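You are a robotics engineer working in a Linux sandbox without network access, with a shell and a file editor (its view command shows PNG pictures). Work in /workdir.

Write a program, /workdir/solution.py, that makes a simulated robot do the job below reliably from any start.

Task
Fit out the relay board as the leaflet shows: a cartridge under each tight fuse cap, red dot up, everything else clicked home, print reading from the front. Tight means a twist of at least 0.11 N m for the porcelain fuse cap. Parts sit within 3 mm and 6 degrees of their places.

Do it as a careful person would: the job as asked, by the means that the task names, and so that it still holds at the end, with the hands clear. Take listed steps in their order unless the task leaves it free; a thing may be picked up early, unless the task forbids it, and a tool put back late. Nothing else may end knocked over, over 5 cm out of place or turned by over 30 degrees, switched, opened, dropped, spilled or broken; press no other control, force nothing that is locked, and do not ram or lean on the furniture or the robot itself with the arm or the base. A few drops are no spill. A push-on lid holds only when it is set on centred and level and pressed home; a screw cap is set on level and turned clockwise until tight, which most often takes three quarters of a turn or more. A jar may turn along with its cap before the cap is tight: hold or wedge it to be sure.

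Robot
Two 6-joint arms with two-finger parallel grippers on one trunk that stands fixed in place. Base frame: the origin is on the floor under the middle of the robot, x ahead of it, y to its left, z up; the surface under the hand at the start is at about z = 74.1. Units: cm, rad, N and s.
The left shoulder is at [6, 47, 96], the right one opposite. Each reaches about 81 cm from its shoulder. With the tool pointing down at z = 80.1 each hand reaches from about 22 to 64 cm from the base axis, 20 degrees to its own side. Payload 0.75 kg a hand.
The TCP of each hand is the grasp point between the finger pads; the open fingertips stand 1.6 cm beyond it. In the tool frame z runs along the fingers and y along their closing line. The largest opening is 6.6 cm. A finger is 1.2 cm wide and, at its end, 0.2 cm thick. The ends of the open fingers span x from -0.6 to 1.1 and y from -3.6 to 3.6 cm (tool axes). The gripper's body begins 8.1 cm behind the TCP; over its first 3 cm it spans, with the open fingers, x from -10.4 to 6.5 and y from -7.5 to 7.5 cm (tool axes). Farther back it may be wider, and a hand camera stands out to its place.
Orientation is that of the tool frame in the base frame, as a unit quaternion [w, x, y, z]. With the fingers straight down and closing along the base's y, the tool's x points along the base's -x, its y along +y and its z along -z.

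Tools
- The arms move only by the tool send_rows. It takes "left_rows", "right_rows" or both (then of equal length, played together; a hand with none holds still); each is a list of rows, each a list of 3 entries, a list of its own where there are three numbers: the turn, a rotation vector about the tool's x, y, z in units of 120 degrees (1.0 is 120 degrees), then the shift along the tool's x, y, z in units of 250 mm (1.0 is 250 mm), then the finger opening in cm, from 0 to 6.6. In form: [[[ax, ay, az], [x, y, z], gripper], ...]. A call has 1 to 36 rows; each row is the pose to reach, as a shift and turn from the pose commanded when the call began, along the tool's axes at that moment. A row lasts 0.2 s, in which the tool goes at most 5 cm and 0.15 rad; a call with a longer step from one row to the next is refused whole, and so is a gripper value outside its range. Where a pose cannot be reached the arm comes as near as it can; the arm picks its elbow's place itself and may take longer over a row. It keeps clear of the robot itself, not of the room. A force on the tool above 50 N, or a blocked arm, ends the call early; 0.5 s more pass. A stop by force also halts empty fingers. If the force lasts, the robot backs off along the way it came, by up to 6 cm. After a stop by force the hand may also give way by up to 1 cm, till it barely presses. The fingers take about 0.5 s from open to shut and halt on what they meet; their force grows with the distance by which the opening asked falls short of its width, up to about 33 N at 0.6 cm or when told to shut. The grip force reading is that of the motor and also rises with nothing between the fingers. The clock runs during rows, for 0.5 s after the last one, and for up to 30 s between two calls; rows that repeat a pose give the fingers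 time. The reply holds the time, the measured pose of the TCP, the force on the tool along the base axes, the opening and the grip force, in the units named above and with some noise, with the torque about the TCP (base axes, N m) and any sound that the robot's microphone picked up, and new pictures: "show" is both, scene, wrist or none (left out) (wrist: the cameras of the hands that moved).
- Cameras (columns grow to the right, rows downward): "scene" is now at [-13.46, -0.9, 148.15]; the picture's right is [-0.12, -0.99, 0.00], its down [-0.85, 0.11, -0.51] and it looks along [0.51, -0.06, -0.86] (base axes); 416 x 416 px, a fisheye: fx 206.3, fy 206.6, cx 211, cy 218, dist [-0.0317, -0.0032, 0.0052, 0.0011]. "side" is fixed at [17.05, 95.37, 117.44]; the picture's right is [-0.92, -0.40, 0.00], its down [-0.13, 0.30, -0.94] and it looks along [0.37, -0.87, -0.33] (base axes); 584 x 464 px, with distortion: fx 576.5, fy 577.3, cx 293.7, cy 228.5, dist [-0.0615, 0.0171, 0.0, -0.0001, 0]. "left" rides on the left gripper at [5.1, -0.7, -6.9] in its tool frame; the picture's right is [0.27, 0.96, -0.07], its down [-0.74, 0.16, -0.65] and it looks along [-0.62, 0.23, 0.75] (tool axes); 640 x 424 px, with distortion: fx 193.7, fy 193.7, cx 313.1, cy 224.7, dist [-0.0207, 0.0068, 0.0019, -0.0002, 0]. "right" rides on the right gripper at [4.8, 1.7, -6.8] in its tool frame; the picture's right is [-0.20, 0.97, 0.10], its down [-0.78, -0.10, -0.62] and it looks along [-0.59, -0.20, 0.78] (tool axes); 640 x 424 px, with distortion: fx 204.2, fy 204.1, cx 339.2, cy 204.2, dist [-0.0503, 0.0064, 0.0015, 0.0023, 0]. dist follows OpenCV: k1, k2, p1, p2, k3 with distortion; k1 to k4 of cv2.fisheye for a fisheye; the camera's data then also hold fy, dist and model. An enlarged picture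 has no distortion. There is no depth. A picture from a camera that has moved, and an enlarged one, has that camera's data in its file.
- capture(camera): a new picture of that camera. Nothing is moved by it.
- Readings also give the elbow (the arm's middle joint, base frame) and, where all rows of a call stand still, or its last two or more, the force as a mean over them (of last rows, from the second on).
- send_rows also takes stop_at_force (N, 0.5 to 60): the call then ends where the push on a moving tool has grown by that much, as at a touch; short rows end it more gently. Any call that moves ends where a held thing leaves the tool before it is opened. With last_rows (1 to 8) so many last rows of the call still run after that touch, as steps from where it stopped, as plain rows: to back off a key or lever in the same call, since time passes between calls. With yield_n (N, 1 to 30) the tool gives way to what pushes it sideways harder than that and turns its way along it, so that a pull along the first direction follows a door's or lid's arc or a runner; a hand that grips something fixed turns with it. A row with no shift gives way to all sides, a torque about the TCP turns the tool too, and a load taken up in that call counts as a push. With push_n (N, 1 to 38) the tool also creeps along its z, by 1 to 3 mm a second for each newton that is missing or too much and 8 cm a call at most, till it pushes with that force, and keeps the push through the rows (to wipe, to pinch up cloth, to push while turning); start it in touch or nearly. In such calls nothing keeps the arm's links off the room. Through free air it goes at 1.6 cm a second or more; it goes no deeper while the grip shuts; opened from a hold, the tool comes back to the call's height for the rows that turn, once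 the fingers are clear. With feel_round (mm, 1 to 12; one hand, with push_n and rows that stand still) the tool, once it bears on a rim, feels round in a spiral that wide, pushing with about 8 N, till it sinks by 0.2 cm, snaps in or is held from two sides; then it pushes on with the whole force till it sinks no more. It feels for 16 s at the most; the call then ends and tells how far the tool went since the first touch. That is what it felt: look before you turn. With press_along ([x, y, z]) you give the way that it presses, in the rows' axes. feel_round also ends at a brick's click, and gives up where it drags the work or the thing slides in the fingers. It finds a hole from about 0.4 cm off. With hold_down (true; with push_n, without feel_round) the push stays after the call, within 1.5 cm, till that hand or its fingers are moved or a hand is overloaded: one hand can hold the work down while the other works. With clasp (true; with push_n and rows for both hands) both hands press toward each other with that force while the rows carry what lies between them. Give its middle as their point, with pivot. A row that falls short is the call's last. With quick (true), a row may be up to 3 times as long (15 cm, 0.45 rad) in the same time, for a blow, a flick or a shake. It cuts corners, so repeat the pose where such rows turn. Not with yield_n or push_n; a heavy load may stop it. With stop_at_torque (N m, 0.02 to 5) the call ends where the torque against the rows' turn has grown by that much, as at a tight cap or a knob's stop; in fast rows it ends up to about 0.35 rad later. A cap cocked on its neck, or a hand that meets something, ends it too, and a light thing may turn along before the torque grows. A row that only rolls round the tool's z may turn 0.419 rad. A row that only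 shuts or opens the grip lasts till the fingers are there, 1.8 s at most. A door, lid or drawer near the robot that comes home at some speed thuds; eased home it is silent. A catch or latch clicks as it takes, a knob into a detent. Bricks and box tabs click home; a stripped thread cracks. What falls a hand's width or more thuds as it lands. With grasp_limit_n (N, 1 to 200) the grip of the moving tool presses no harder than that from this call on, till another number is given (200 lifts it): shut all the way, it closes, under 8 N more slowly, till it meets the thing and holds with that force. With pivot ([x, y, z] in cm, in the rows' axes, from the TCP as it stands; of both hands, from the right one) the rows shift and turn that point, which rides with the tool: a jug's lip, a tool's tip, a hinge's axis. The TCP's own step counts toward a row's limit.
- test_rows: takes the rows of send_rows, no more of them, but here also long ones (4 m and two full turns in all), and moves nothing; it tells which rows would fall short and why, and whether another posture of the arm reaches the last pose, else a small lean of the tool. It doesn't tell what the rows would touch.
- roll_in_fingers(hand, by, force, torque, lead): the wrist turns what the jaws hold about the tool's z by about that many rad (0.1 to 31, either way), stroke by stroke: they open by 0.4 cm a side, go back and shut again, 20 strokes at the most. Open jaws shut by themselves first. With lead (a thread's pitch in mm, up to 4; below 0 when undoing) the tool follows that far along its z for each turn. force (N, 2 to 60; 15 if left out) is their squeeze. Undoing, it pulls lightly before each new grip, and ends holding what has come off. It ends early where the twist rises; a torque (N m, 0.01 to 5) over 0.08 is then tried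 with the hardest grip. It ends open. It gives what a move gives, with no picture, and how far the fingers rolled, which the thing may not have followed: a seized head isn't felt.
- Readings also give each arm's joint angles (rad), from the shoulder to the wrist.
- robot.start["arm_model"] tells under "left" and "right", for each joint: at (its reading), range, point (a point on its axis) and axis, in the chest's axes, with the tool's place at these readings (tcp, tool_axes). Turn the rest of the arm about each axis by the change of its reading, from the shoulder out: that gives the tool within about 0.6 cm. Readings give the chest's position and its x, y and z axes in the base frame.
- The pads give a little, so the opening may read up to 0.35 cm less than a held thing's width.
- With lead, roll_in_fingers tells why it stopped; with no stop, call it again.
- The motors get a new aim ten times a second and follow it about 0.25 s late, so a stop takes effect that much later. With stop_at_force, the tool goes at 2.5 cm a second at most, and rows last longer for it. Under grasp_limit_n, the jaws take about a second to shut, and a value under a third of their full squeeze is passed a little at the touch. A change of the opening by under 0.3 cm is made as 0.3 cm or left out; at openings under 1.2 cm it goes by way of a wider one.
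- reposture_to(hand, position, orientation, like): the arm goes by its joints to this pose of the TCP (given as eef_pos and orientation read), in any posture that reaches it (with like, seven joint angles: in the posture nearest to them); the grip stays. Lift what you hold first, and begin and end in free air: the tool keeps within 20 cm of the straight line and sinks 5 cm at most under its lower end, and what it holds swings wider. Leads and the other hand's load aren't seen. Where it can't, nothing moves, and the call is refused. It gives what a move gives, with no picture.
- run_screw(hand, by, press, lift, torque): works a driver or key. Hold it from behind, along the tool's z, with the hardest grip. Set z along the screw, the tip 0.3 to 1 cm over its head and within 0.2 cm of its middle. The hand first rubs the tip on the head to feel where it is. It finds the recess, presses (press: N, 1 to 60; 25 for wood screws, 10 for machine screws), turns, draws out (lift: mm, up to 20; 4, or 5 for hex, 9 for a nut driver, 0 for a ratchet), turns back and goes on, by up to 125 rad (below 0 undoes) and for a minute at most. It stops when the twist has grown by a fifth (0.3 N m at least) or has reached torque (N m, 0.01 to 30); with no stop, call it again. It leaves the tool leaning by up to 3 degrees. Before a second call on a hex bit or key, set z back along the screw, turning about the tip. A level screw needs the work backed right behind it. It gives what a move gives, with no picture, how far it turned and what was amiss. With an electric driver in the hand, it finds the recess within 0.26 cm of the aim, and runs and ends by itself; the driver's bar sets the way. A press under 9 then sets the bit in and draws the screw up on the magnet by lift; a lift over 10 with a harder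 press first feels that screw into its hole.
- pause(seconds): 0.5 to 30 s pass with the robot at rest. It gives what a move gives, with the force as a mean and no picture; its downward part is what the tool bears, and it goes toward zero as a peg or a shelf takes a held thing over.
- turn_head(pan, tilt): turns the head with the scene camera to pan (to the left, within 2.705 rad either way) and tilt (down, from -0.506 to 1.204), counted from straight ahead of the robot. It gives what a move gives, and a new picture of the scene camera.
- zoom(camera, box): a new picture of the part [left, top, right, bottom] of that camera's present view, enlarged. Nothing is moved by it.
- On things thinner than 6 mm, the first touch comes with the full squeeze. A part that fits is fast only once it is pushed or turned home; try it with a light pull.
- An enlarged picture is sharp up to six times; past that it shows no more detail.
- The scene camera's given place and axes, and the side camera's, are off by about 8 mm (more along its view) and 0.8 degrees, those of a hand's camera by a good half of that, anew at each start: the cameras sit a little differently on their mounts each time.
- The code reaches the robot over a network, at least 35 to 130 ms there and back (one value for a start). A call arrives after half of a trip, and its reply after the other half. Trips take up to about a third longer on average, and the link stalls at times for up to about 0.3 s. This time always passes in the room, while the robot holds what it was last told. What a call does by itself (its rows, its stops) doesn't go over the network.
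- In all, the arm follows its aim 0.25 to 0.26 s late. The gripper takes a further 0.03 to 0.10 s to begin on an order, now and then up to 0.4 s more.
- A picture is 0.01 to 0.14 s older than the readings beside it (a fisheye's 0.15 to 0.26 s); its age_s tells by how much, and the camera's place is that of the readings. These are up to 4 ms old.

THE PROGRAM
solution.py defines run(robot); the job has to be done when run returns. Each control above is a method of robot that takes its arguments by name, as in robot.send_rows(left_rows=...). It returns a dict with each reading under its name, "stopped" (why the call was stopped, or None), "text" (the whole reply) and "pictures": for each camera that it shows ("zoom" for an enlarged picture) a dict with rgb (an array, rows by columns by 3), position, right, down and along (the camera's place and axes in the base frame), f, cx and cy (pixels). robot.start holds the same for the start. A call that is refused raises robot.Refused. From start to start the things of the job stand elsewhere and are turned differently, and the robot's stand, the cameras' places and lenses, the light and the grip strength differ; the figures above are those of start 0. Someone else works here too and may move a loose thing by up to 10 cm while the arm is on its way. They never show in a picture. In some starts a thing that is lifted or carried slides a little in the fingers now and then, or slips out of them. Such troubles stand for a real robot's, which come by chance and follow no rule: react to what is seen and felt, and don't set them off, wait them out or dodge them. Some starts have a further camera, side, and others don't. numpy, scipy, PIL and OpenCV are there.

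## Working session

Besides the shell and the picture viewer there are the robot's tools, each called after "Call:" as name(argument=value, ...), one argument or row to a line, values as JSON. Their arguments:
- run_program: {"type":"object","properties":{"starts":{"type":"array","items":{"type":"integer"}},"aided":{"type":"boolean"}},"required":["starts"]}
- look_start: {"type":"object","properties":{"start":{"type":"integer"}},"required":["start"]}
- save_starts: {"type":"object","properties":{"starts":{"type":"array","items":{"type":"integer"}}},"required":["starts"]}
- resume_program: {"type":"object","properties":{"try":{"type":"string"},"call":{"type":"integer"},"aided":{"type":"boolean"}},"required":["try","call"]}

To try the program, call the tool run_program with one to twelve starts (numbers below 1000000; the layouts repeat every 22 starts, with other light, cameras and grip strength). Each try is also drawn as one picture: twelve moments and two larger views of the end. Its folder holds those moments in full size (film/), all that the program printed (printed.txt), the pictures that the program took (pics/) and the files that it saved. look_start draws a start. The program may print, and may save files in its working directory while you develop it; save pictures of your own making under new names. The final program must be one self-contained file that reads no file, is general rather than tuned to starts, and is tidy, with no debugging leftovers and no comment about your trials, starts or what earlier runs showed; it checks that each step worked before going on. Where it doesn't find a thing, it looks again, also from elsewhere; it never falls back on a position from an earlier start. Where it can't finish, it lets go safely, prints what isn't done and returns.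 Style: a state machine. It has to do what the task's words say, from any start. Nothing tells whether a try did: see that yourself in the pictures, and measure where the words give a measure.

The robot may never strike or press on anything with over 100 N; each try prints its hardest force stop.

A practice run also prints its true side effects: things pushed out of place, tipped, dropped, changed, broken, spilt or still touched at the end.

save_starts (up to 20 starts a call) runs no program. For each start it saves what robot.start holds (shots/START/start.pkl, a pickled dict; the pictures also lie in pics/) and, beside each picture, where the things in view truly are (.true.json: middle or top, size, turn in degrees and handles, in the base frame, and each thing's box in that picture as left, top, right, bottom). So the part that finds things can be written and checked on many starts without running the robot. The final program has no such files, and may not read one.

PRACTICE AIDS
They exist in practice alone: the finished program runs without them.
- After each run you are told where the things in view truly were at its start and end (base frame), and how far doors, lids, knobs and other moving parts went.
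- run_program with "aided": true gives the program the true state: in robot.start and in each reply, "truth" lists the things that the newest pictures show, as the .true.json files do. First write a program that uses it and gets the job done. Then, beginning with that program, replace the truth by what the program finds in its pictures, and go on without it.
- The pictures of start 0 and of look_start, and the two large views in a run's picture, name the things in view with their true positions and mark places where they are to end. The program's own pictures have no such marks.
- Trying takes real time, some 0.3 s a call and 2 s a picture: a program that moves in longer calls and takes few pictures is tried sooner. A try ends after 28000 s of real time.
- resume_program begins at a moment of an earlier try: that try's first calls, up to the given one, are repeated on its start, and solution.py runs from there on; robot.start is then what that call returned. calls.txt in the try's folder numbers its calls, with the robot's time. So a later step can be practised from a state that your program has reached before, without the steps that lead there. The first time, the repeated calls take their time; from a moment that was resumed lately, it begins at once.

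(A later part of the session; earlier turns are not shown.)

Call:
run_program(
  starts=[0,1,2,3,4,5,6,7,8,9,10],
  aided=true,
)

```text
start 0: the program ran to its end; ended at 9 s after 14 calls; force stops 0; side effects: none; picture: runs/005_start0/film.png
truly, at the start (base frame, cm): fuse cartridge middle [49.7, 31.5, 76.6], turned -73.0 degrees; fuse cartridge middle [53.9, 37.4, 76.6], turned -49.0 degrees; fuse cartridge middle [61.7, 40.8, 76.6], turned -74.0 degrees; porcelain fuse cap middle [63.2, 28.1, 76.1], turned -111.0 degrees; porcelain fuse cap middle [62.6, 36.0, 76.1], turned -44.0 degrees; porcelain fuse cap middle [71.0, 44.4, 76.1], turned 8.0 degrees; blue plug-in relay middle [34.2, 33.4, 76.1], turned 161.0 degrees; orange plug-in relay middle [34.6, 24.7, 76.1], turned 131.0 degrees; orange plug-in relay middle [48.6, 26.8, 76.1], turned -108.0 degrees; blue plug-in relay middle [35.0, 40.8, 76.1], turned 3.0 degrees; plug-in timer middle [37.0, -12.6, 77.4], turned -120.0 degrees; plug-in timer middle [42.8, -22.4, 77.4], turned -146.0 degrees; auxiliary contact block middle [46.6, -14.9, 75.9], turned -91.0 degrees; green terminal block middle [39.7, 36.3, 75.6], turned 134.0 degrees; orange terminal block middle [42.5, 25.3, 75.6], turned 172.0 degrees; duct cover middle [57.5, -16.5, 74.7], turned -71.0 degrees
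truly, at the end (base frame, cm): fuse cartridge middle [49.7, 31.5, 76.6], turned -73.0 degrees; fuse cartridge middle [53.9, 37.4, 76.6], turned -49.0 degrees; fuse cartridge middle [61.7, 40.8, 76.6], turned -74.0 degrees; porcelain fuse cap middle [63.2, 28.1, 76.1], turned -111.0 degrees; porcelain fuse cap middle [62.6, 36.0, 76.1], turned -44.0 degrees; porcelain fuse cap middle [71.0, 44.4, 76.1], turned 8.0 degrees; blue plug-in relay middle [34.2, 33.4, 76.1], turned 161.0 degrees; orange plug-in relay middle [34.6, 24.7, 76.1], turned 131.0 degrees; orange plug-in relay middle [48.6, 26.8, 76.1], turned -108.0 degrees; blue plug-in relay middle [35.0, 40.8, 76.1], turned 3.0 degrees; plug-in timer middle [37.0, -12.6, 77.4], turned -120.0 degrees; plug-in timer middle [42.8, -22.4, 77.4], turned -146.0 degrees; auxiliary contact block middle [46.6, -14.9, 75.9], turned -91.0 degrees; green terminal block middle [39.7, 36.3, 75.6], turned 134.0 degrees; orange terminal block middle [42.5, 25.3, 75.6], turned 172.0 degrees; duct cover middle [57.5, -16.5, 74.7], turned -71.0 degrees
2.93 times; it has an f, cx and cy of its own
4.58 times; it has an f, cx and cy of its own 8.756335735321045

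start 1: the program ran to its end; ended at 10 s after 14 calls; force stops 0; side effects: none; picture: runs/005_start1/film.png
truly, at the start (base frame, cm): fuse cartridge middle [51.2, 30.6, 76.7], turned -87.0 degrees; fuse cartridge middle [45.7, 36.9, 76.7], turned -74.0 degrees; fuse cartridge middle [50.3, 47.7, 76.7], turned -82.0 degrees; porcelain fuse cap middle [58.5, 31.5, 76.2], turned -91.0 degrees; porcelain fuse cap middle [57.4, 37.5, 76.2], turned -33.0 degrees; porcelain fuse cap middle [65.0, 42.3, 76.2], turned -27.0 degrees; blue plug-in relay middle [36.7, -8.5, 76.2], turned 115.0 degrees; orange plug-in relay middle [30.7, 23.9, 76.2], turned -56.0 degrees; orange plug-in relay middle [44.0, 32.6, 76.2], turned -59.0 degrees; blue plug-in relay middle [35.8, 27.2, 76.2], turned -73.0 degrees; plug-in timer middle [35.0, 32.9, 77.6], turned 82.0 degrees; plug-in timer middle [41.9, -21.2, 77.6], turned -73.0 degrees; auxiliary contact block middle [36.1, 45.6, 75.9], turned -56.0 degrees; green terminal block middle [38.9, 39.6, 75.6], turned -107.0 degrees; orange terminal block middle [48.9, -9.0, 75.6], turned -171.0 degrees; duct cover middle [54.6, -22.3, 74.7], turned -64.0 degrees
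truly, at the end (base frame, cm): fuse cartridge middle [51.2, 30.6, 76.7], turned -87.0 degrees; fuse cartridge middle [45.7, 36.9, 76.7], turned -74.0 degrees; fuse cartridge middle [50.3, 47.7, 76.7], turned -82.0 degrees; porcelain fuse cap middle [58.5, 31.5, 76.2], turned -91.0 degrees; porcelain fuse cap middle [57.4, 37.5, 76.2], turned -33.0 degrees; porcelain fuse cap middle [65.0, 42.3, 76.2], turned -27.0 degrees; blue plug-in relay middle [36.7, -8.5, 76.2], turned 115.0 degrees; orange plug-in relay middle [30.7, 23.9, 76.2], turned -56.0 degrees; orange plug-in relay middle [44.0, 32.6, 76.2], turned -59.0 degrees; blue plug-in relay middle [35.8, 27.2, 76.2], turned -73.0 degrees; plug-in timer middle [35.0, 32.9, 77.6], turned 82.0 degrees; plug-in timer middle [41.9, -21.2, 77.6], turned -73.0 degrees; auxiliary contact block middle [36.1, 45.6, 75.9], turned -56.0 degrees; green terminal block middle [38.9, 39.6, 75.6], turned -107.0 degrees; orange terminal block middle [48.9, -9.0, 75.6], turned -171.0 degrees; duct cover middle [54.6, -22.3, 74.7], turned -64.0 degrees
2.97 times; it has an f, cx and cy of its own
4.58 times; it has an f, cx and cy of its own 8.852617740631104

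start 2: the program ran to its end; ended at 9 s after 14 calls; force stops 0; side effects: none; picture: runs/005_start2/film.png
truly, at the start (base frame, cm): fuse cartridge middle [54.3, 31.1, 75.7], turned -74.0 degrees; fuse cartridge middle [44.4, 28.5, 75.7], turned -66.0 degrees; fuse cartridge middle [59.0, 42.9, 75.7], turned -86.0 degrees; porcelain fuse cap middle [62.5, 29.9, 75.3], turned -88.0 degrees; porcelain fuse cap middle [67.6, 38.2, 75.3], turned -62.0 degrees; porcelain fuse cap middle [63.6, 48.0, 75.3], turned 27.0 degrees; blue plug-in relay middle [36.3, 27.2, 75.3], turned -152.0 degrees; orange plug-in relay middle [48.2, 30.5, 75.3], turned 107.0 degrees; orange plug-in relay middle [29.6, 25.9, 75.3], turned -93.0 degrees; blue plug-in relay middle [34.1, 31.1, 75.3], turned 80.0 degrees; plug-in timer middle [34.4, -9.7, 76.5], turned -103.0 degrees; plug-in timer middle [36.6, -26.8, 76.5], turned -129.0 degrees; auxiliary contact block middle [41.5, -13.8, 75.0], turned -86.0 degrees; green terminal block middle [39.3, 40.3, 74.8], turned -78.0 degrees; orange terminal block middle [44.8, 41.3, 74.8], turned -89.0 degrees; duct cover middle [57.0, -21.5, 73.9], turned -80.0 degrees
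truly, at the end (base frame, cm): fuse cartridge middle [54.3, 31.1, 75.7], turned -74.0 degrees; fuse cartridge middle [44.4, 28.5, 75.7], turned -66.0 degrees; fuse cartridge middle [59.0, 42.9, 75.7], turned -86.0 degrees; porcelain fuse cap middle [62.5, 29.9, 75.3], turned -88.0 degrees; porcelain fuse cap middle [67.6, 38.2, 75.3], turned -62.0 degrees; porcelain fuse cap middle [63.6, 48.0, 75.3], turned 27.0 degrees; blue plug-in relay middle [36.3, 27.2, 75.3], turned -152.0 degrees; orange plug-in relay middle [48.2, 30.5, 75.3], turned 107.0 degrees; orange plug-in relay middle [29.6, 25.9, 75.3], turned -93.0 degrees; blue plug-in relay middle [34.1, 31.1, 75.3], turned 80.0 degrees; plug-in timer middle [34.4, -9.7, 76.5], turned -103.0 degrees; plug-in timer middle [36.6, -26.8, 76.5], turned -129.0 degrees; auxiliary contact block middle [41.5, -13.8, 75.0], turned -86.0 degrees; green terminal block middle [39.3, 40.3, 74.8], turned -78.0 degrees; orange terminal block middle [44.8, 41.3, 74.8], turned -89.0 degrees; duct cover middle [57.0, -21.5, 73.9], turned -80.0 degrees
2.99 times; it has an f, cx and cy of its own
4.78 times; it has an f, cx and cy of its own 9.560756206512451

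start 3: the program ran to its end; ended at 10 s after 14 calls; force stops 0; side effects: none; picture: runs/005_start3/film.png
truly, at the start (base frame, cm): fuse cartridge middle [49.3, 33.9, 75.9], turned -99.0 degrees; fuse cartridge middle [55.5, 28.7, 75.9], turned -87.0 degrees; fuse cartridge middle [58.9, 46.5, 75.9], turned -43.0 degrees; porcelain fuse cap middle [62.7, 31.0, 75.5], turned -82.0 degrees; porcelain fuse cap middle [71.3, 37.7, 75.5], turned -52.0 degrees; porcelain fuse cap middle [49.8, 49.2, 75.5], turned -1.0 degrees; blue plug-in relay middle [40.0, 24.3, 75.5], turned -76.0 degrees; orange plug-in relay middle [28.8, 34.5, 75.5], turned -86.0 degrees; orange plug-in relay middle [48.0, 27.9, 75.5], turned -78.0 degrees; blue plug-in relay middle [58.4, 40.2, 75.5], turned -66.0 degrees; plug-in timer middle [32.7, -15.7, 76.7], turned -61.0 degrees; plug-in timer middle [35.1, -22.0, 76.7], turned -100.0 degrees; auxiliary contact block middle [54.9, -16.5, 75.3], turned -78.0 degrees; green terminal block middle [29.6, 39.8, 75.0], turned -81.0 degrees; orange terminal block middle [39.4, 41.4, 75.0], turned -129.0 degrees; duct cover middle [63.4, -21.8, 74.1], turned -78.0 degrees
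truly, at the end (base frame, cm): fuse cartridge middle [49.3, 33.9, 75.9], turned -99.0 degrees; fuse cartridge middle [55.5, 28.7, 75.9], turned -87.0 degrees; fuse cartridge middle [58.9, 46.5, 75.9], turned -43.0 degrees; porcelain fuse cap middle [62.7, 31.0, 75.5], turned -82.0 degrees; porcelain fuse cap middle [71.3, 37.7, 75.5], turned -52.0 degrees; porcelain fuse cap middle [49.8, 49.2, 75.5], turned -1.0 degrees; blue plug-in relay middle [40.0, 24.3, 75.5], turned -76.0 degrees; orange plug-in relay middle [28.8, 34.5, 75.5], turned -86.0 degrees; orange plug-in relay middle [48.0, 27.9, 75.5], turned -78.0 degrees; blue plug-in relay middle [58.4, 40.2, 75.5], turned -66.0 degrees; plug-in timer middle [32.7, -15.7, 76.7], turned -61.0 degrees; plug-in timer middle [35.1, -22.0, 76.7], turned -100.0 degrees; auxiliary contact block middle [54.9, -16.5, 75.3], turned -78.0 degrees; green terminal block middle [29.6, 39.8, 75.0], turned -81.0 degrees; orange terminal block middle [39.4, 41.4, 75.0], turned -129.0 degrees; duct cover middle [63.4, -21.8, 74.1], turned -78.0 degrees
2.99 times; it has an f, cx and cy of its own
4.64 times; it has an f, cx and cy of its own 8.607774496078491

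start 4: the program crashed; ended at 0 s after 1 calls; force stops 0; side effects: none; picture: runs/005_start4/film.png
truly, at the start (base frame, cm): fuse cartridge middle [53.7, 26.7, 75.9], turned -97.0 degrees; fuse cartridge middle [56.5, 34.1, 75.9], turned -111.0 degrees; fuse cartridge middle [42.0, 44.5, 75.9], turned -112.0 degrees; porcelain fuse cap middle [60.0, 28.7, 75.4], turned -100.0 degrees; porcelain fuse cap middle [60.9, 35.7, 75.4], turned -68.0 degrees; porcelain fuse cap middle [61.3, 44.7, 75.4], turned -35.0 degrees; blue plug-in relay middle [37.1, 34.3, 75.4], turned -119.0 degrees; orange plug-in relay middle [31.3, 15.0, 75.4], turned -81.0 degrees; orange plug-in relay middle [40.2, 26.9, 75.4], turned -129.0 degrees; blue plug-in relay middle [45.1, 34.6, 75.4], turned -89.0 degrees; plug-in timer middle [42.8, -15.1, 76.8], turned -80.0 degrees; plug-in timer middle [47.5, -26.1, 76.8], turned -80.0 degrees; auxiliary contact block middle [50.4, -16.5, 75.2], turned -127.0 degrees; green terminal block middle [49.9, 28.3, 74.9], turned -105.0 degrees; orange terminal block middle [47.5, 43.1, 74.9], turned -85.0 degrees; duct cover middle [58.3, -23.9, 74.0], turned -81.0 degrees
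truly, at the end (base frame, cm): fuse cartridge middle [53.7, 26.7, 75.9], turned -97.0 degrees; fuse cartridge middle [56.5, 34.1, 75.9], turned -111.0 degrees; fuse cartridge middle [42.0, 44.5, 75.9], turned -112.0 degrees; porcelain fuse cap middle [60.0, 28.7, 75.4], turned -100.0 degrees; porcelain fuse cap middle [60.9, 35.7, 75.4], turned -68.0 degrees; porcelain fuse cap middle [61.3, 44.7, 75.4], turned -35.0 degrees; blue plug-in relay middle [37.1, 34.3, 75.4], turned -119.0 degrees; orange plug-in relay middle [31.3, 15.0, 75.4], turned -81.0 degrees; orange plug-in relay middle [40.2, 26.9, 75.4], turned -129.0 degrees; blue plug-in relay middle [45.1, 34.6, 75.4], turned -89.0 degrees; plug-in timer middle [42.8, -15.1, 76.8], turned -80.0 degrees; plug-in timer middle [47.5, -26.1, 76.8], turned -80.0 degrees; auxiliary contact block middle [50.4, -16.5, 75.2], turned -127.0 degrees; green terminal block middle [49.9, 28.3, 74.9], turned -105.0 degrees; orange terminal block middle [47.5, 43.1, 74.9], turned -85.0 degrees; duct cover middle [58.3, -23.9, 74.0], turned -81.0 degrees
Traceback (most recent call last):
  File "solution.py", line 39, in run
    L.go([28,62,106],tool(25));R.go([28,-58,106],tool(-25))
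    ~~~~^^^^^^^^^^^^^^^^^^^^^^
  File "solution.py", line 23, in go
    r=s.robot.send_rows(**{s.h+'_rows':rows},**k);s.upd(r)
Refused: 6.61 is not a number from 0 to 6.6

start 5: the program ran to its end; ended at 10 s after 14 calls; force stops 0; side effects: none; picture: runs/005_start5/film.png
truly, at the start (base frame, cm): fuse cartridge middle [56.5, 27.6, 75.8], turned -105.0 degrees; fuse cartridge middle [48.4, 31.1, 75.8], turned -102.0 degrees; fuse cartridge middle [53.3, 31.8, 75.8], turned -99.0 degrees; porcelain fuse cap middle [64.0, 26.9, 75.3], turned -69.0 degrees; porcelain fuse cap middle [61.6, 32.3, 75.3], turned -57.0 degrees; porcelain fuse cap middle [63.8, 41.9, 75.3], turned -43.0 degrees; blue plug-in relay middle [33.6, 26.5, 75.3], turned -108.0 degrees; orange plug-in relay middle [33.1, 19.4, 75.3], turned -56.0 degrees; orange plug-in relay middle [43.5, 25.8, 75.3], turned -117.0 degrees; blue plug-in relay middle [42.6, 31.2, 75.3], turned -54.0 degrees; plug-in timer middle [28.5, -2.6, 76.7], turned -79.0 degrees; plug-in timer middle [41.2, -17.7, 76.7], turned -109.0 degrees; auxiliary contact block middle [49.7, -19.6, 75.1], turned -74.0 degrees; green terminal block middle [36.5, 40.7, 74.8], turned -89.0 degrees; orange terminal block middle [57.1, 42.2, 74.8], turned -131.0 degrees; duct cover middle [58.1, -21.0, 73.9], turned -109.0 degrees
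truly, at the end (base frame, cm): fuse cartridge middle [56.5, 27.6, 75.8], turned -105.0 degrees; fuse cartridge middle [48.4, 31.1, 75.8], turned -102.0 degrees; fuse cartridge middle [53.3, 31.8, 75.8], turned -99.0 degrees; porcelain fuse cap middle [64.0, 26.9, 75.3], turned -69.0 degrees; porcelain fuse cap middle [61.6, 32.3, 75.3], turned -57.0 degrees; porcelain fuse cap middle [63.8, 41.9, 75.3], turned -43.0 degrees; blue plug-in relay middle [33.6, 26.5, 75.3], turned -108.0 degrees; orange plug-in relay middle [33.1, 19.4, 75.3], turned -56.0 degrees; orange plug-in relay middle [43.5, 25.8, 75.3], turned -117.0 degrees; blue plug-in relay middle [42.6, 31.2, 75.3], turned -54.0 degrees; plug-in timer middle [28.5, -2.6, 76.7], turned -79.0 degrees; plug-in timer middle [41.2, -17.7, 76.7], turned -109.0 degrees; auxiliary contact block middle [49.7, -19.6, 75.1], turned -74.0 degrees; green terminal block middle [36.5, 40.7, 74.8], turned -89.0 degrees; orange terminal block middle [57.1, 42.2, 74.8], turned -131.0 degrees; duct cover middle [58.1, -21.0, 73.9], turned -109.0 degrees
2.98 times; it has an f, cx and cy of its own
4.69 times; it has an f, cx and cy of its own 9.004526853561401

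start 6: the program crashed; ended at 0 s after 1 calls; force stops 0; side effects: none; picture: runs/005_start6/film.png
truly, at the start (base frame, cm): fuse cartridge middle [45.0, 27.2, 76.6], turned -82.0 degrees; fuse cartridge middle [55.7, 27.1, 76.6], turned -78.0 degrees; fuse cartridge middle [51.5, 46.5, 76.6], turned -54.0 degrees; porcelain fuse cap middle [68.5, 25.9, 76.1], turned -89.0 degrees; porcelain fuse cap middle [59.8, 34.5, 76.1], turned -69.0 degrees; porcelain fuse cap middle [70.8, 35.1, 76.1], turned -15.0 degrees; blue plug-in relay middle [30.1, 21.8, 76.1], turned -117.0 degrees; orange plug-in relay middle [39.2, 31.0, 76.1], turned -78.0 degrees; orange plug-in relay middle [51.0, 27.6, 76.1], turned -79.0 degrees; blue plug-in relay middle [51.5, 36.8, 76.1], turned -71.0 degrees; plug-in timer middle [32.2, -6.9, 77.5], turned -61.0 degrees; plug-in timer middle [36.0, -26.7, 77.5], turned -76.0 degrees; auxiliary contact block middle [46.2, -20.3, 75.9], turned -123.0 degrees; green terminal block middle [34.6, 32.9, 75.5], turned -94.0 degrees; orange terminal block middle [41.6, 39.5, 75.5], turned -120.0 degrees; duct cover middle [57.8, -17.5, 74.6], turned -71.0 degrees
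truly, at the end (base frame, cm): fuse cartridge middle [45.0, 27.2, 76.6], turned -82.0 degrees; fuse cartridge middle [55.7, 27.1, 76.6], turned -78.0 degrees; fuse cartridge middle [51.5, 46.5, 76.6], turned -54.0 degrees; porcelain fuse cap middle [68.5, 25.9, 76.1], turned -89.0 degrees; porcelain fuse cap middle [59.8, 34.5, 76.1], turned -69.0 degrees; porcelain fuse cap middle [70.8, 35.1, 76.1], turned -15.0 degrees; blue plug-in relay middle [30.1, 21.8, 76.1], turned -117.0 degrees; orange plug-in relay middle [39.2, 31.0, 76.1], turned -78.0 degrees; orange plug-in relay middle [51.0, 27.6, 76.1], turned -79.0 degrees; blue plug-in relay middle [51.5, 36.8, 76.1], turned -71.0 degrees; plug-in timer middle [32.2, -6.9, 77.5], turned -61.0 degrees; plug-in timer middle [36.0, -26.7, 77.5], turned -76.0 degrees; auxiliary contact block middle [46.2, -20.3, 75.9], turned -123.0 degrees; green terminal block middle [34.6, 32.9, 75.5], turned -94.0 degrees; orange terminal block middle [41.6, 39.5, 75.5], turned -120.0 degrees; duct cover middle [57.8, -17.5, 74.6], turned -71.0 degrees
Traceback (most recent call last):
  File "solution.py", line 39, in run
    L.go([28,62,106],tool(25));R.go([28,-58,106],tool(-25))
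    ~~~~^^^^^^^^^^^^^^^^^^^^^^
  File "solution.py", line 23, in go
    r=s.robot.send_rows(**{s.h+'_rows':rows},**k);s.upd(r)
Refused: 6.61 is not a number from 0 to 6.6

start 7: the program crashed; ended at 0 s after 1 calls; force stops 0; side effects: none; picture: runs/005_start7/film.png
truly, at the start (base frame, cm): fuse cartridge middle [54.5, 25.3, 75.8], turned -106.0 degrees; fuse cartridge middle [55.3, 30.7, 75.8], turned -114.0 degrees; fuse cartridge middle [46.9, 32.3, 75.8], turned -96.0 degrees; porcelain fuse cap middle [63.4, 23.5, 75.4], turned -91.0 degrees; porcelain fuse cap middle [63.1, 31.2, 75.4], turned -78.0 degrees; porcelain fuse cap middle [64.5, 41.2, 75.4], turned -36.0 degrees; blue plug-in relay middle [31.3, 20.2, 75.4], turned -76.0 degrees; orange plug-in relay middle [32.5, 30.3, 75.4], turned -95.0 degrees; orange plug-in relay middle [40.3, 24.0, 75.4], turned -76.0 degrees; blue plug-in relay middle [47.4, 26.0, 75.4], turned -120.0 degrees; plug-in timer middle [31.4, -15.9, 76.7], turned -70.0 degrees; plug-in timer middle [38.9, -31.9, 76.7], turned -72.0 degrees; auxiliary contact block middle [47.4, -19.7, 75.1], turned -107.0 degrees; green terminal block middle [43.7, 41.5, 74.8], turned -50.0 degrees; orange terminal block middle [54.3, 36.4, 74.8], turned -119.0 degrees; duct cover middle [58.4, -27.4, 73.9], turned -67.0 degrees
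truly, at the end (base frame, cm): fuse cartridge middle [54.5, 25.3, 75.8], turned -106.0 degrees; fuse cartridge middle [55.3, 30.7, 75.8], turned -114.0 degrees; fuse cartridge middle [46.9, 32.3, 75.8], turned -96.0 degrees; porcelain fuse cap middle [63.4, 23.5, 75.4], turned -91.0 degrees; porcelain fuse cap middle [63.1, 31.2, 75.4], turned -78.0 degrees; porcelain fuse cap middle [64.5, 41.2, 75.4], turned -36.0 degrees; blue plug-in relay middle [31.3, 20.2, 75.4], turned -76.0 degrees; orange plug-in relay middle [32.5, 30.3, 75.4], turned -95.0 degrees; orange plug-in relay middle [40.3, 24.0, 75.4], turned -76.0 degrees; blue plug-in relay middle [47.4, 26.0, 75.4], turned -120.0 degrees; plug-in timer middle [31.4, -15.9, 76.7], turned -70.0 degrees; plug-in timer middle [38.9, -31.9, 76.7], turned -72.0 degrees; auxiliary contact block middle [47.4, -19.7, 75.1], turned -107.0 degrees; green terminal block middle [43.7, 41.5, 74.8], turned -50.0 degrees; orange terminal block middle [54.3, 36.4, 74.8], turned -119.0 degrees; duct cover middle [58.4, -27.4, 73.9], turned -67.0 degrees
Traceback (most recent call last):
  File "solution.py", line 39, in run
    L.go([28,62,106],tool(25));R.go([28,-58,106],tool(-25))
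    ~~~~^^^^^^^^^^^^^^^^^^^^^^
  File "solution.py", line 23, in go
    r=s.robot.send_rows(**{s.h+'_rows':rows},**k);s.upd(r)
Refused: 6.61 is not a number from 0 to 6.6

start 8: the program ran to its end; ended at 9 s after 14 calls; force stops 0; side effects: none; picture: runs/005_start8/film.png
truly, at the start (base frame, cm): fuse cartridge middle [50.9, 19.3, 76.1], turned -60.0 degrees; fuse cartridge middle [56.1, 19.4, 76.1], turned -103.0 degrees; fuse cartridge middle [45.1, 38.8, 76.1], turned -123.0 degrees; porcelain fuse cap middle [63.4, 19.8, 75.6], turned -83.0 degrees; porcelain fuse cap middle [62.1, 26.0, 75.6], turned -78.0 degrees; porcelain fuse cap middle [68.5, 36.4, 75.6], turned -33.0 degrees; blue plug-in relay middle [56.2, 41.4, 75.6], turned 168.0 degrees; orange plug-in relay middle [48.8, 29.7, 75.6], turned -84.0 degrees; orange plug-in relay middle [48.2, -27.6, 75.6], turned 69.0 degrees; blue plug-in relay middle [34.1, 21.1, 75.6], turned -107.0 degrees; plug-in timer middle [32.8, -8.0, 76.9], turned -84.0 degrees; plug-in timer middle [37.7, 27.2, 76.9], turned -1.0 degrees; auxiliary contact block middle [47.6, -17.6, 75.4], turned -98.0 degrees; green terminal block middle [46.4, 24.9, 75.1], turned 22.0 degrees; orange terminal block middle [32.2, 16.4, 75.1], turned 12.0 degrees; duct cover middle [56.9, -32.7, 74.2], turned -91.0 degrees
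truly, at the end (base frame, cm): fuse cartridge middle [50.9, 19.3, 76.1], turned -60.0 degrees; fuse cartridge middle [56.1, 19.4, 76.1], turned -103.0 degrees; fuse cartridge middle [45.1, 38.8, 76.1], turned -123.0 degrees; porcelain fuse cap middle [63.4, 19.8, 75.6], turned -83.0 degrees; porcelain fuse cap middle [62.1, 26.0, 75.6], turned -78.0 degrees; porcelain fuse cap middle [68.5, 36.4, 75.6], turned -33.0 degrees; blue plug-in relay middle [56.2, 41.4, 75.6], turned 168.0 degrees; orange plug-in relay middle [48.8, 29.7, 75.6], turned -84.0 degrees; orange plug-in relay middle [48.2, -27.6, 75.6], turned 69.0 degrees; blue plug-in relay middle [34.1, 21.1, 75.6], turned -107.0 degrees; plug-in timer middle [32.8, -8.0, 76.9], turned -84.0 degrees; plug-in timer middle [37.7, 27.2, 76.9], turned -1.0 degrees; auxiliary contact block middle [47.6, -17.6, 75.4], turned -98.0 degrees; green terminal block middle [46.4, 24.9, 75.1], turned 22.0 degrees; orange terminal block middle [32.2, 16.4, 75.1], turned 12.0 degrees; duct cover middle [56.9, -32.7, 74.2], turned -91.0 degrees
2.96 times; it has an f, cx and cy of its own
4.64 times; it has an f, cx and cy of its own 9.540700197219849

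start 9: the program ran to its end; ended at 9 s after 14 calls; force stops 0; side effects: none; picture: runs/005_start9/film.png
truly, at the start (base frame, cm): fuse cartridge middle [44.7, 32.1, 77.0], turned -86.0 degrees; fuse cartridge middle [54.3, 32.5, 77.0], turned -71.0 degrees; fuse cartridge middle [50.9, 46.1, 77.0], turned -107.0 degrees; porcelain fuse cap middle [60.8, 33.5, 76.5], turned -116.0 degrees; porcelain fuse cap middle [67.8, 38.2, 76.5], turned -10.0 degrees; porcelain fuse cap middle [61.8, 48.1, 76.5], turned -15.0 degrees; blue plug-in relay middle [37.9, 28.4, 76.5], turned -127.0 degrees; orange plug-in relay middle [37.2, 37.2, 76.5], turned -111.0 degrees; orange plug-in relay middle [49.0, 29.9, 76.5], turned -110.0 degrees; blue plug-in relay middle [42.1, 37.4, 76.5], turned -107.0 degrees; plug-in timer middle [31.1, -0.6, 77.8], turned -78.0 degrees; plug-in timer middle [46.7, -22.7, 77.8], turned -99.0 degrees; auxiliary contact block middle [50.4, -10.0, 76.2], turned -100.0 degrees; green terminal block middle [45.5, 43.6, 75.9], turned -109.0 degrees; orange terminal block middle [29.9, 30.5, 75.9], turned -103.0 degrees; duct cover middle [61.7, -17.2, 75.0], turned -60.0 degrees
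truly, at the end (base frame, cm): fuse cartridge middle [44.7, 32.1, 77.0], turned -86.0 degrees; fuse cartridge middle [54.3, 32.5, 77.0], turned -71.0 degrees; fuse cartridge middle [50.9, 46.1, 77.0], turned -107.0 degrees; porcelain fuse cap middle [60.8, 33.5, 76.5], turned -116.0 degrees; porcelain fuse cap middle [67.8, 38.2, 76.5], turned -10.0 degrees; porcelain fuse cap middle [61.8, 48.1, 76.5], turned -15.0 degrees; blue plug-in relay middle [37.9, 28.4, 76.5], turned -127.0 degrees; orange plug-in relay middle [37.2, 37.2, 76.5], turned -111.0 degrees; orange plug-in relay middle [49.0, 29.9, 76.5], turned -110.0 degrees; blue plug-in relay middle [42.1, 37.4, 76.5], turned -107.0 degrees; plug-in timer middle [31.1, -0.6, 77.8], turned -78.0 degrees; plug-in timer middle [46.7, -22.7, 77.8], turned -99.0 degrees; auxiliary contact block middle [50.4, -10.0, 76.2], turned -100.0 degrees; green terminal block middle [45.5, 43.6, 75.9], turned -109.0 degrees; orange terminal block middle [29.9, 30.5, 75.9], turned -103.0 degrees; duct cover middle [61.7, -17.2, 75.0], turned -60.0 degrees
3.00 times; it has an f, cx and cy of its own
4.71 times; it has an f, cx and cy of its own 8.700743436813354

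start 10: the program ran to its end; ended at 9 s after 14 calls; force stops 0; side effects: none; picture: runs/005_start10/film.png
truly, at the start (base frame, cm): fuse cartridge middle [45.2, 25.3, 77.1], turned -132.0 degrees; fuse cartridge middle [50.6, 22.0, 77.1], turned -75.0 degrees; fuse cartridge middle [54.4, 27.1, 77.1], turned -60.0 degrees; porcelain fuse cap middle [66.4, 22.1, 76.7], turned -95.0 degrees; porcelain fuse cap middle [64.6, 31.4, 76.7], turned -34.0 degrees; porcelain fuse cap middle [67.1, 39.8, 76.7], turned -19.0 degrees; blue plug-in relay middle [44.8, 19.8, 76.7], turned -111.0 degrees; orange plug-in relay middle [34.0, 11.9, 76.7], turned -28.0 degrees; orange plug-in relay middle [36.4, 26.3, 76.7], turned -61.0 degrees; blue plug-in relay middle [55.7, 22.9, 76.7], turned -66.0 degrees; plug-in timer middle [33.0, -11.4, 77.9], turned -67.0 degrees; plug-in timer middle [32.4, -22.4, 77.9], turned -137.0 degrees; auxiliary contact block middle [42.4, -18.6, 76.5], turned -57.0 degrees; green terminal block middle [49.4, 36.8, 76.2], turned -52.0 degrees; orange terminal block middle [30.1, 34.6, 76.2], turned -106.0 degrees; duct cover middle [58.3, -27.8, 75.4], turned -86.0 degrees
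truly, at the end (base frame, cm): fuse cartridge middle [45.2, 25.3, 77.1], turned -132.0 degrees; fuse cartridge middle [50.6, 22.0, 77.1], turned -75.0 degrees; fuse cartridge middle [54.4, 27.1, 77.1], turned -60.0 degrees; porcelain fuse cap middle [66.4, 22.1, 76.7], turned -95.0 degrees; porcelain fuse cap middle [64.6, 31.4, 76.7], turned -34.0 degrees; porcelain fuse cap middle [67.1, 39.8, 76.7], turned -19.0 degrees; blue plug-in relay middle [44.8, 19.8, 76.7], turned -111.0 degrees; orange plug-in relay middle [34.0, 11.9, 76.7], turned -28.0 degrees; orange plug-in relay middle [36.4, 26.3, 76.7], turned -61.0 degrees; blue plug-in relay middle [55.7, 22.9, 76.7], turned -66.0 degrees; plug-in timer middle [33.0, -11.4, 77.9], turned -67.0 degrees; plug-in timer middle [32.4, -22.4, 77.9], turned -137.0 degrees; auxiliary contact block middle [42.4, -18.6, 76.5], turned -57.0 degrees; green terminal block middle [49.4, 36.8, 76.2], turned -52.0 degrees; orange terminal block middle [30.1, 34.6, 76.2], turned -106.0 degrees; duct cover middle [58.3, -27.8, 75.4], turned -86.0 degrees
2.98 times; it has an f, cx and cy of its own
4.62 times; it has an f, cx and cy of its own 9.668286561965942
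```

```bash
cd /workdir; python3 tmp/mont.py tmp/m.png 4 1.0 runs/005_start{0,1,2,3,5,8,9,10}/pics/004_zoom.png; ls runs/005_start0 runs/005_start0/pics | tr '\n' ' '; python3 -c "
import pickle
T,L=pickle.load(open('runs/005_start0/log.pkl','rb'))
for t in T: print(len(t),set(a['name'] for a in t)-set(['fuse cartridge','porcelain fuse cap','blue plug-in relay','orange plug-in relay','plug-in timer']),[a['centre'] for a in t if 'duct' in a['name']])
"
```

```text
runs/005_start0: calls.txt film film.png log.pkl pics printed.txt solution.py  runs/005_start0/pics: 000_left.json 000_left.png 000_right.json 000_right.png 000_scene.json 000_scene.png 000_side.json 000_side.png 004_scene.json 004_scene.png 005_zoom.json 005_zoom.png 006_zoom.json 006_zoom.png 007_zoom.json 007_zoom.png 008_zoom.json 008_zoom.png 009_zoom.json 009_zoom.png 010_zoom.json 010_zoom.png 011_zoom.json 011_zoom.png 012_zoom.json 012_zoom.png 013_zoom.json 013_zoom.png 014_zoom.json 014_zoom.png 015_zoom.json 015_zoom.png 16 {'green terminal block', 'orange terminal block', 'duct cover', 'auxiliary contact block'} [[57.5, -16.5, 74.7]]
16 {'green terminal block', 'orange terminal block', 'duct cover', 'auxiliary contact block'} [[57.5, -16.5, 74.7]]
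16 {'green terminal block', 'orange terminal block', 'duct cover', 'auxiliary contact block'} [[57.5, -16.5, 74.7]]
16 {'green terminal block', 'orange terminal block', 'duct cover', 'auxiliary contact block'} [[57.5, -16.5, 74.7]]
16 {'green terminal block', 'orange terminal block', 'duct cover', 'auxiliary contact block'} [[57.5, -16.5, 74.7]]
16 {'green terminal block', 'orange terminal block', 'duct cover', 'auxiliary contact block'} [[57.5, -16.5, 74.7]]
16 {'green terminal block', 'orange terminal block', 'duct cover', 'auxiliary contact block'} [[57.5, -16.5, 74.7]]
16 {'green terminal block', 'orange terminal block', 'duct cover', 'auxiliary contact block'} [[57.5, -16.5, 74.7]]
16 {'green terminal block', 'orange terminal block', 'duct cover', 'auxiliary contact block'} [[57.5, -16.5, 74.7]]
16 {'green terminal block', 'orange terminal block', 'duct cover', 'auxiliary contact block'} [[57.5, -16.5, 74.7]][ WARN:0@0.007] global loadsave.cpp:275 findDecoder imread_('runs/005_start0/pics/004_zoom.png'): can't open/read file: check file path/integrity
[ WARN:0@0.007] global loadsave.cpp:275 findDecoder imread_('runs/005_start1/pics/004_zoom.png'): can't open/read file: check file path/integrity
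[ WARN:0@0.007] global loadsave.cpp:275 findDecoder imread_('runs/005_start2/pics/004_zoom.png'): can't open/read file: check file path/integrity
[ WARN:0@0.007] global loadsave.cpp:275 findDecoder imread_('runs/005_start3/pics/004_zoom.png'): can't open/read file: check file path/integrity
[ WARN:0@0.007] global loadsave.cpp:275 findDecoder imread_('runs/005_start5/pics/004_zoom.png'): can't open/read file: check file path/integrity
[ WARN:0@0.007] global loadsave.cpp:275 findDecoder imread_('runs/005_start8/pics/004_zoom.png'): can't open/read file: check file path/integrity
[ WARN:0@0.007] global loadsave.cpp:275 findDecoder imread_('runs/005_start9/pics/004_zoom.png'): can't open/read file: check file path/integrity
[ WARN:0@0.007] global loadsave.cpp:275 findDecoder imread_('runs/005_start10/pics/004_zoom.png'): can't open/read file: check file path/integrity
Traceback (most recent call last):
  File "/workdir/tmp/mont.py", line 5, in <module>
    ims=[cv2.resize(i,None,fx=sc,fy=sc,interpolation=cv2.INTER_CUBIC if sc>1 else cv2.INTER_AREA) for i in ims]
         ~~~~~~~~~~^^^^^^^^^^^^^^^^^^^^^^^^^^^^^^^^^^^^^^^^^^^^^^^^^^^^^^^^^^^^^^^^^^^^^^^^^^^^^^
cv2.error: OpenCV(4.12.0) /io/opencv/modules/imgproc/src/resize.cpp:4208: error: (-215:Assertion failed) !ssize.empty() in function 'resize'
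```

View /workdir/tmp/m.png

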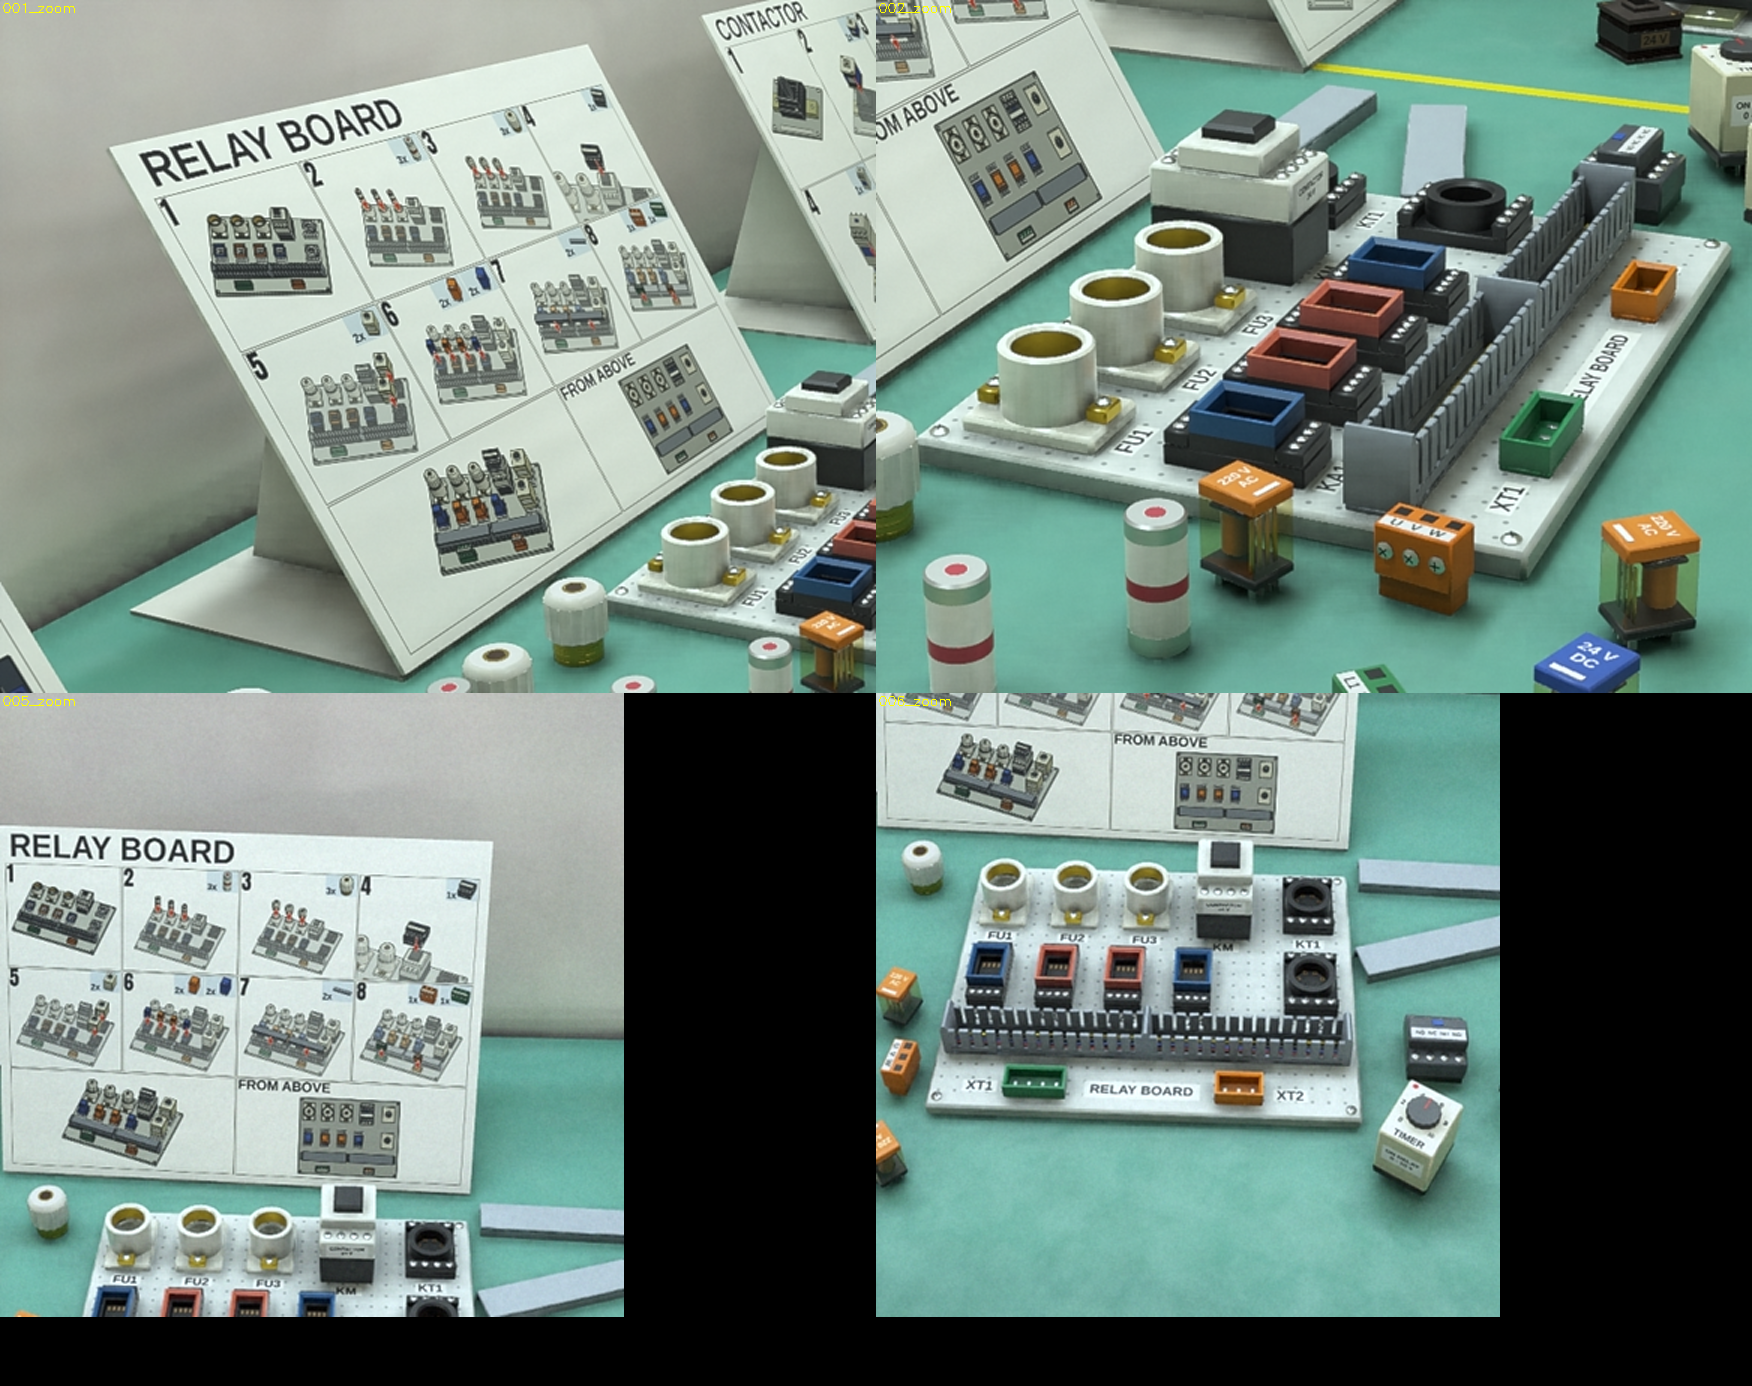

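```bash
cd /workdir; rm tmp/m.png; python3 tmp/mont.py tmp/m.png 4 1.0 $(for s in 0 1 2 3 5 8 9 10; do ls runs/005_start$s/pics/*zoom.png | head -1; done)
```

```text
(no output)
```

View /workdir/tmp/m.png

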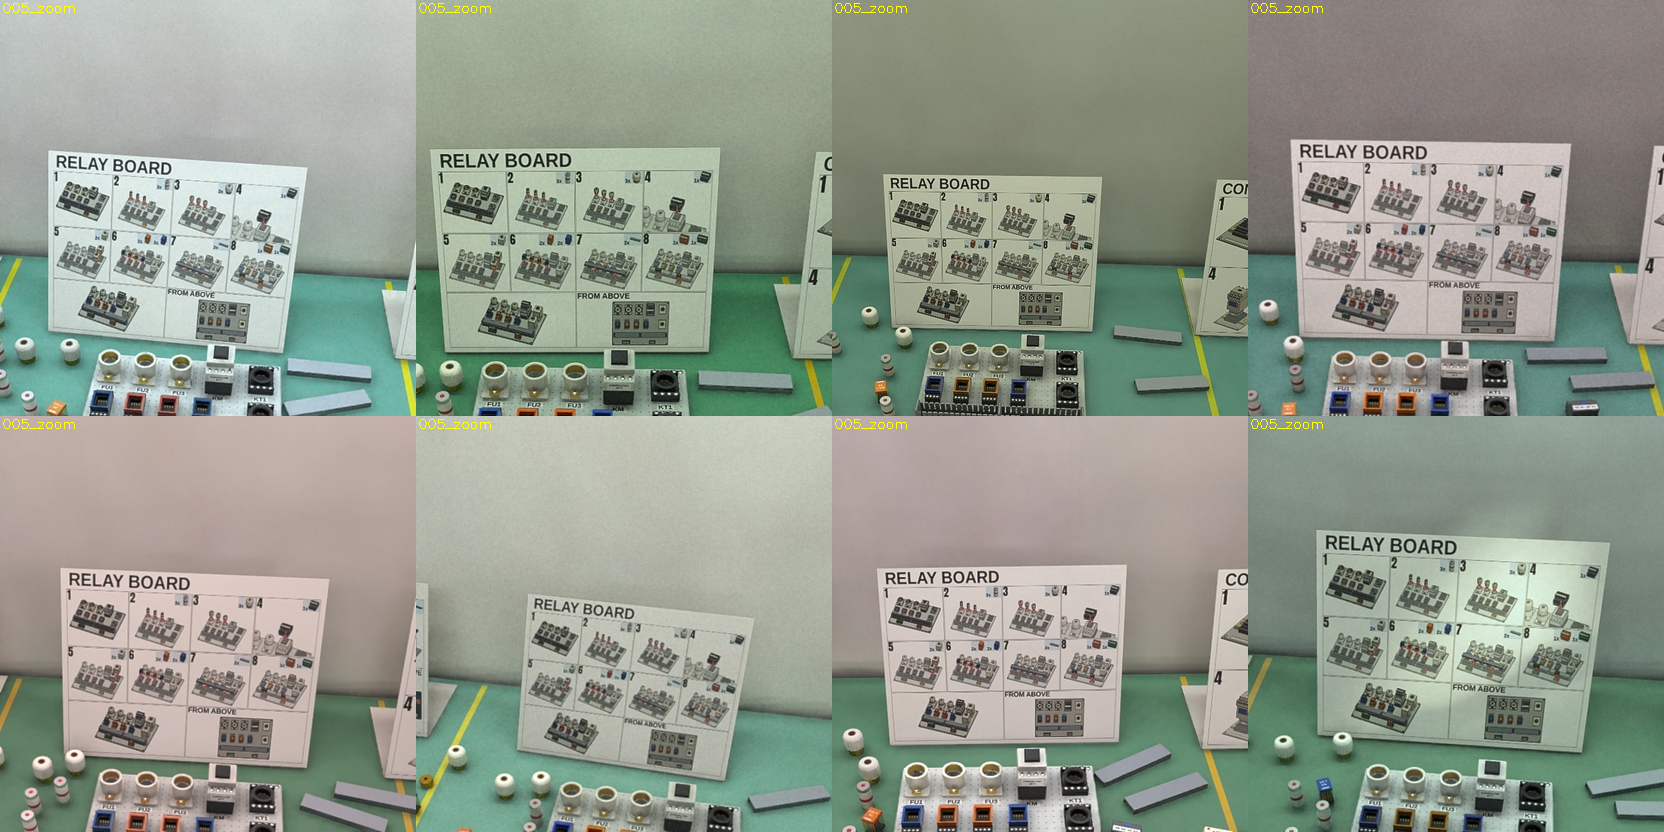

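```bash
cd /workdir; sed -i "s/s.g=robot.start\[h+'_grip_width'\]/s.g=min(6.6,robot.start[h+'_grip_width'])/" dev/base0.py; cat dev/base0.py > solution.py; cat >> solution.py <<'E'
def run(robot):
    t=time.time()
    L=Arm(robot,'left');R=Arm(robot,'right')
    R.go([28,-58,106],tool(-25))
    idx=[]
    def view(A,p,yaw,tilt,targets):
        w=np.array(p)-20*tool(yaw,tilt)[:,2]-[6,47 if A.h=='left' else -47,96]
        if np.linalg.norm(w)>59.5: print('far',p,np.linalg.norm(w));return
        r=A.go(p,tool(yaw,tilt),hold=3,show='wrist');c=r['pictures'][A.h]
        for P,k in targets:
            try: zoom_at(robot,A.h,c,P,k)
            except robot.Refused as e: print(e)
    FU=[60,15,77];KA=[52,14,76];XT=[42,14,75];KM=[60,0,80];KT=[56,-5,77];X2=[42,-2,75]
    view(L,[50,18,92],0,0,[(KA,2.5),(XT,2.5),(FU,3)])
    view(L,[47,7,92],0,0,[(KA,2.5),(XT,2.5),(X2,2.5),(KM,3),(KT,3)])
    view(L,[62,16,90],-20,20,[(FU,2.5),(KA,2.5),(KM,3)])
    view(L,[61,8,92],-35,30,[(FU,2.5),(KM,3),(KT,3)])
    view(L,[56,13,90],-90,10,[(FU,2.5),(KA,2.5),(KM,3)])
    view(L,[46,10,88],-90,0,[(XT,2.5),(KA,2.5),(X2,3)])
    view(L,[50,14,92],-150,0,[(FU,2.5),(KA,2.5),(XT,3)])
    view(L,[56,14,92],-180,-25,[(FU,2.5),(KA,2.5),(KM,3)])
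    CA=[49.7,31.5,77];CP=[62.6,36,76.5];RO=[48.6,26.8,76.5];RB=[34.2,33.4,76.5];GT=[39.7,36.3,76];OT=[42.5,25.3,76];R2=[34.6,24.7,76.5]
    view(L,[57,34,86],-180,0,[(CP,4),([53.9,37.4,77],4),(CA,5),(RO,5)])
    view(L,[41,30,85],-180,0,[(RB,4),(GT,4),(OT,4),(R2,4)])
    view(L,[38,33,84],-90,0,[(RB,3),(GT,3),(OT,4),(R2,4)])
    view(L,[47,27,86],-90,10,[(CA,3),(RO,3),(OT,3)])
    view(L,[62,36,85],-30,10,[(CP,3),([61.7,40.8,77],3),([63.2,28.1,76.5],4)])
    view(L,[44,28,84],0,20,[(CA,3),(RO,3),(OT,3)])
    view(L,[36,34,84],0,0,[(RB,3),(GT,3),(R2,4)])
    view(L,[38,30,84],70,15,[(RB,3),(GT,3),(OT,3)])
    L.go([30,35,100],tool(0));L.go([28,62,106],tool(25))
    T1=[37,-12.6,78];T2=[42.8,-22.4,78];AX=[46.6,-14.9,76];DC=[57.5,-16.5,75]
    R.go([35,-25,100],tool(0))
    view(R,[36,-16,89],0,20,[(T1,2.5),(T2,3),(AX,4)])
    view(R,[48,-15,88],0,0,[(AX,3),(T2,2.5),(DC,2.5)])
    view(R,[58,-18,86],10,15,[(DC,2),(KT,3),(KM,3)])
    view(R,[57,-22,86],90,20,[(DC,2.5),([60,-23,75],5),(AX,4)])
    view(R,[45,-12,89],90,0,[(AX,3),(T1,2.5),(X2,3)])
    view(R,[42,-17,89],180,0,[(AX,3),(T1,2.5),(T2,2.5)])
    view(R,[50,-7,92],180,-25,[(KT,2.5),(KM,3),(X2,3)])
    view(R,[55,-4,92],70,25,[(KT,2.5),(KM,3)])
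    view(R,[42,-2,90],0,0,[(X2,3),(KT,3),(KM,3)])
    print(time.time()-t)
    pickle.dump(LOG,open('log.pkl','wb'))
E
```

```text
(no output)
```

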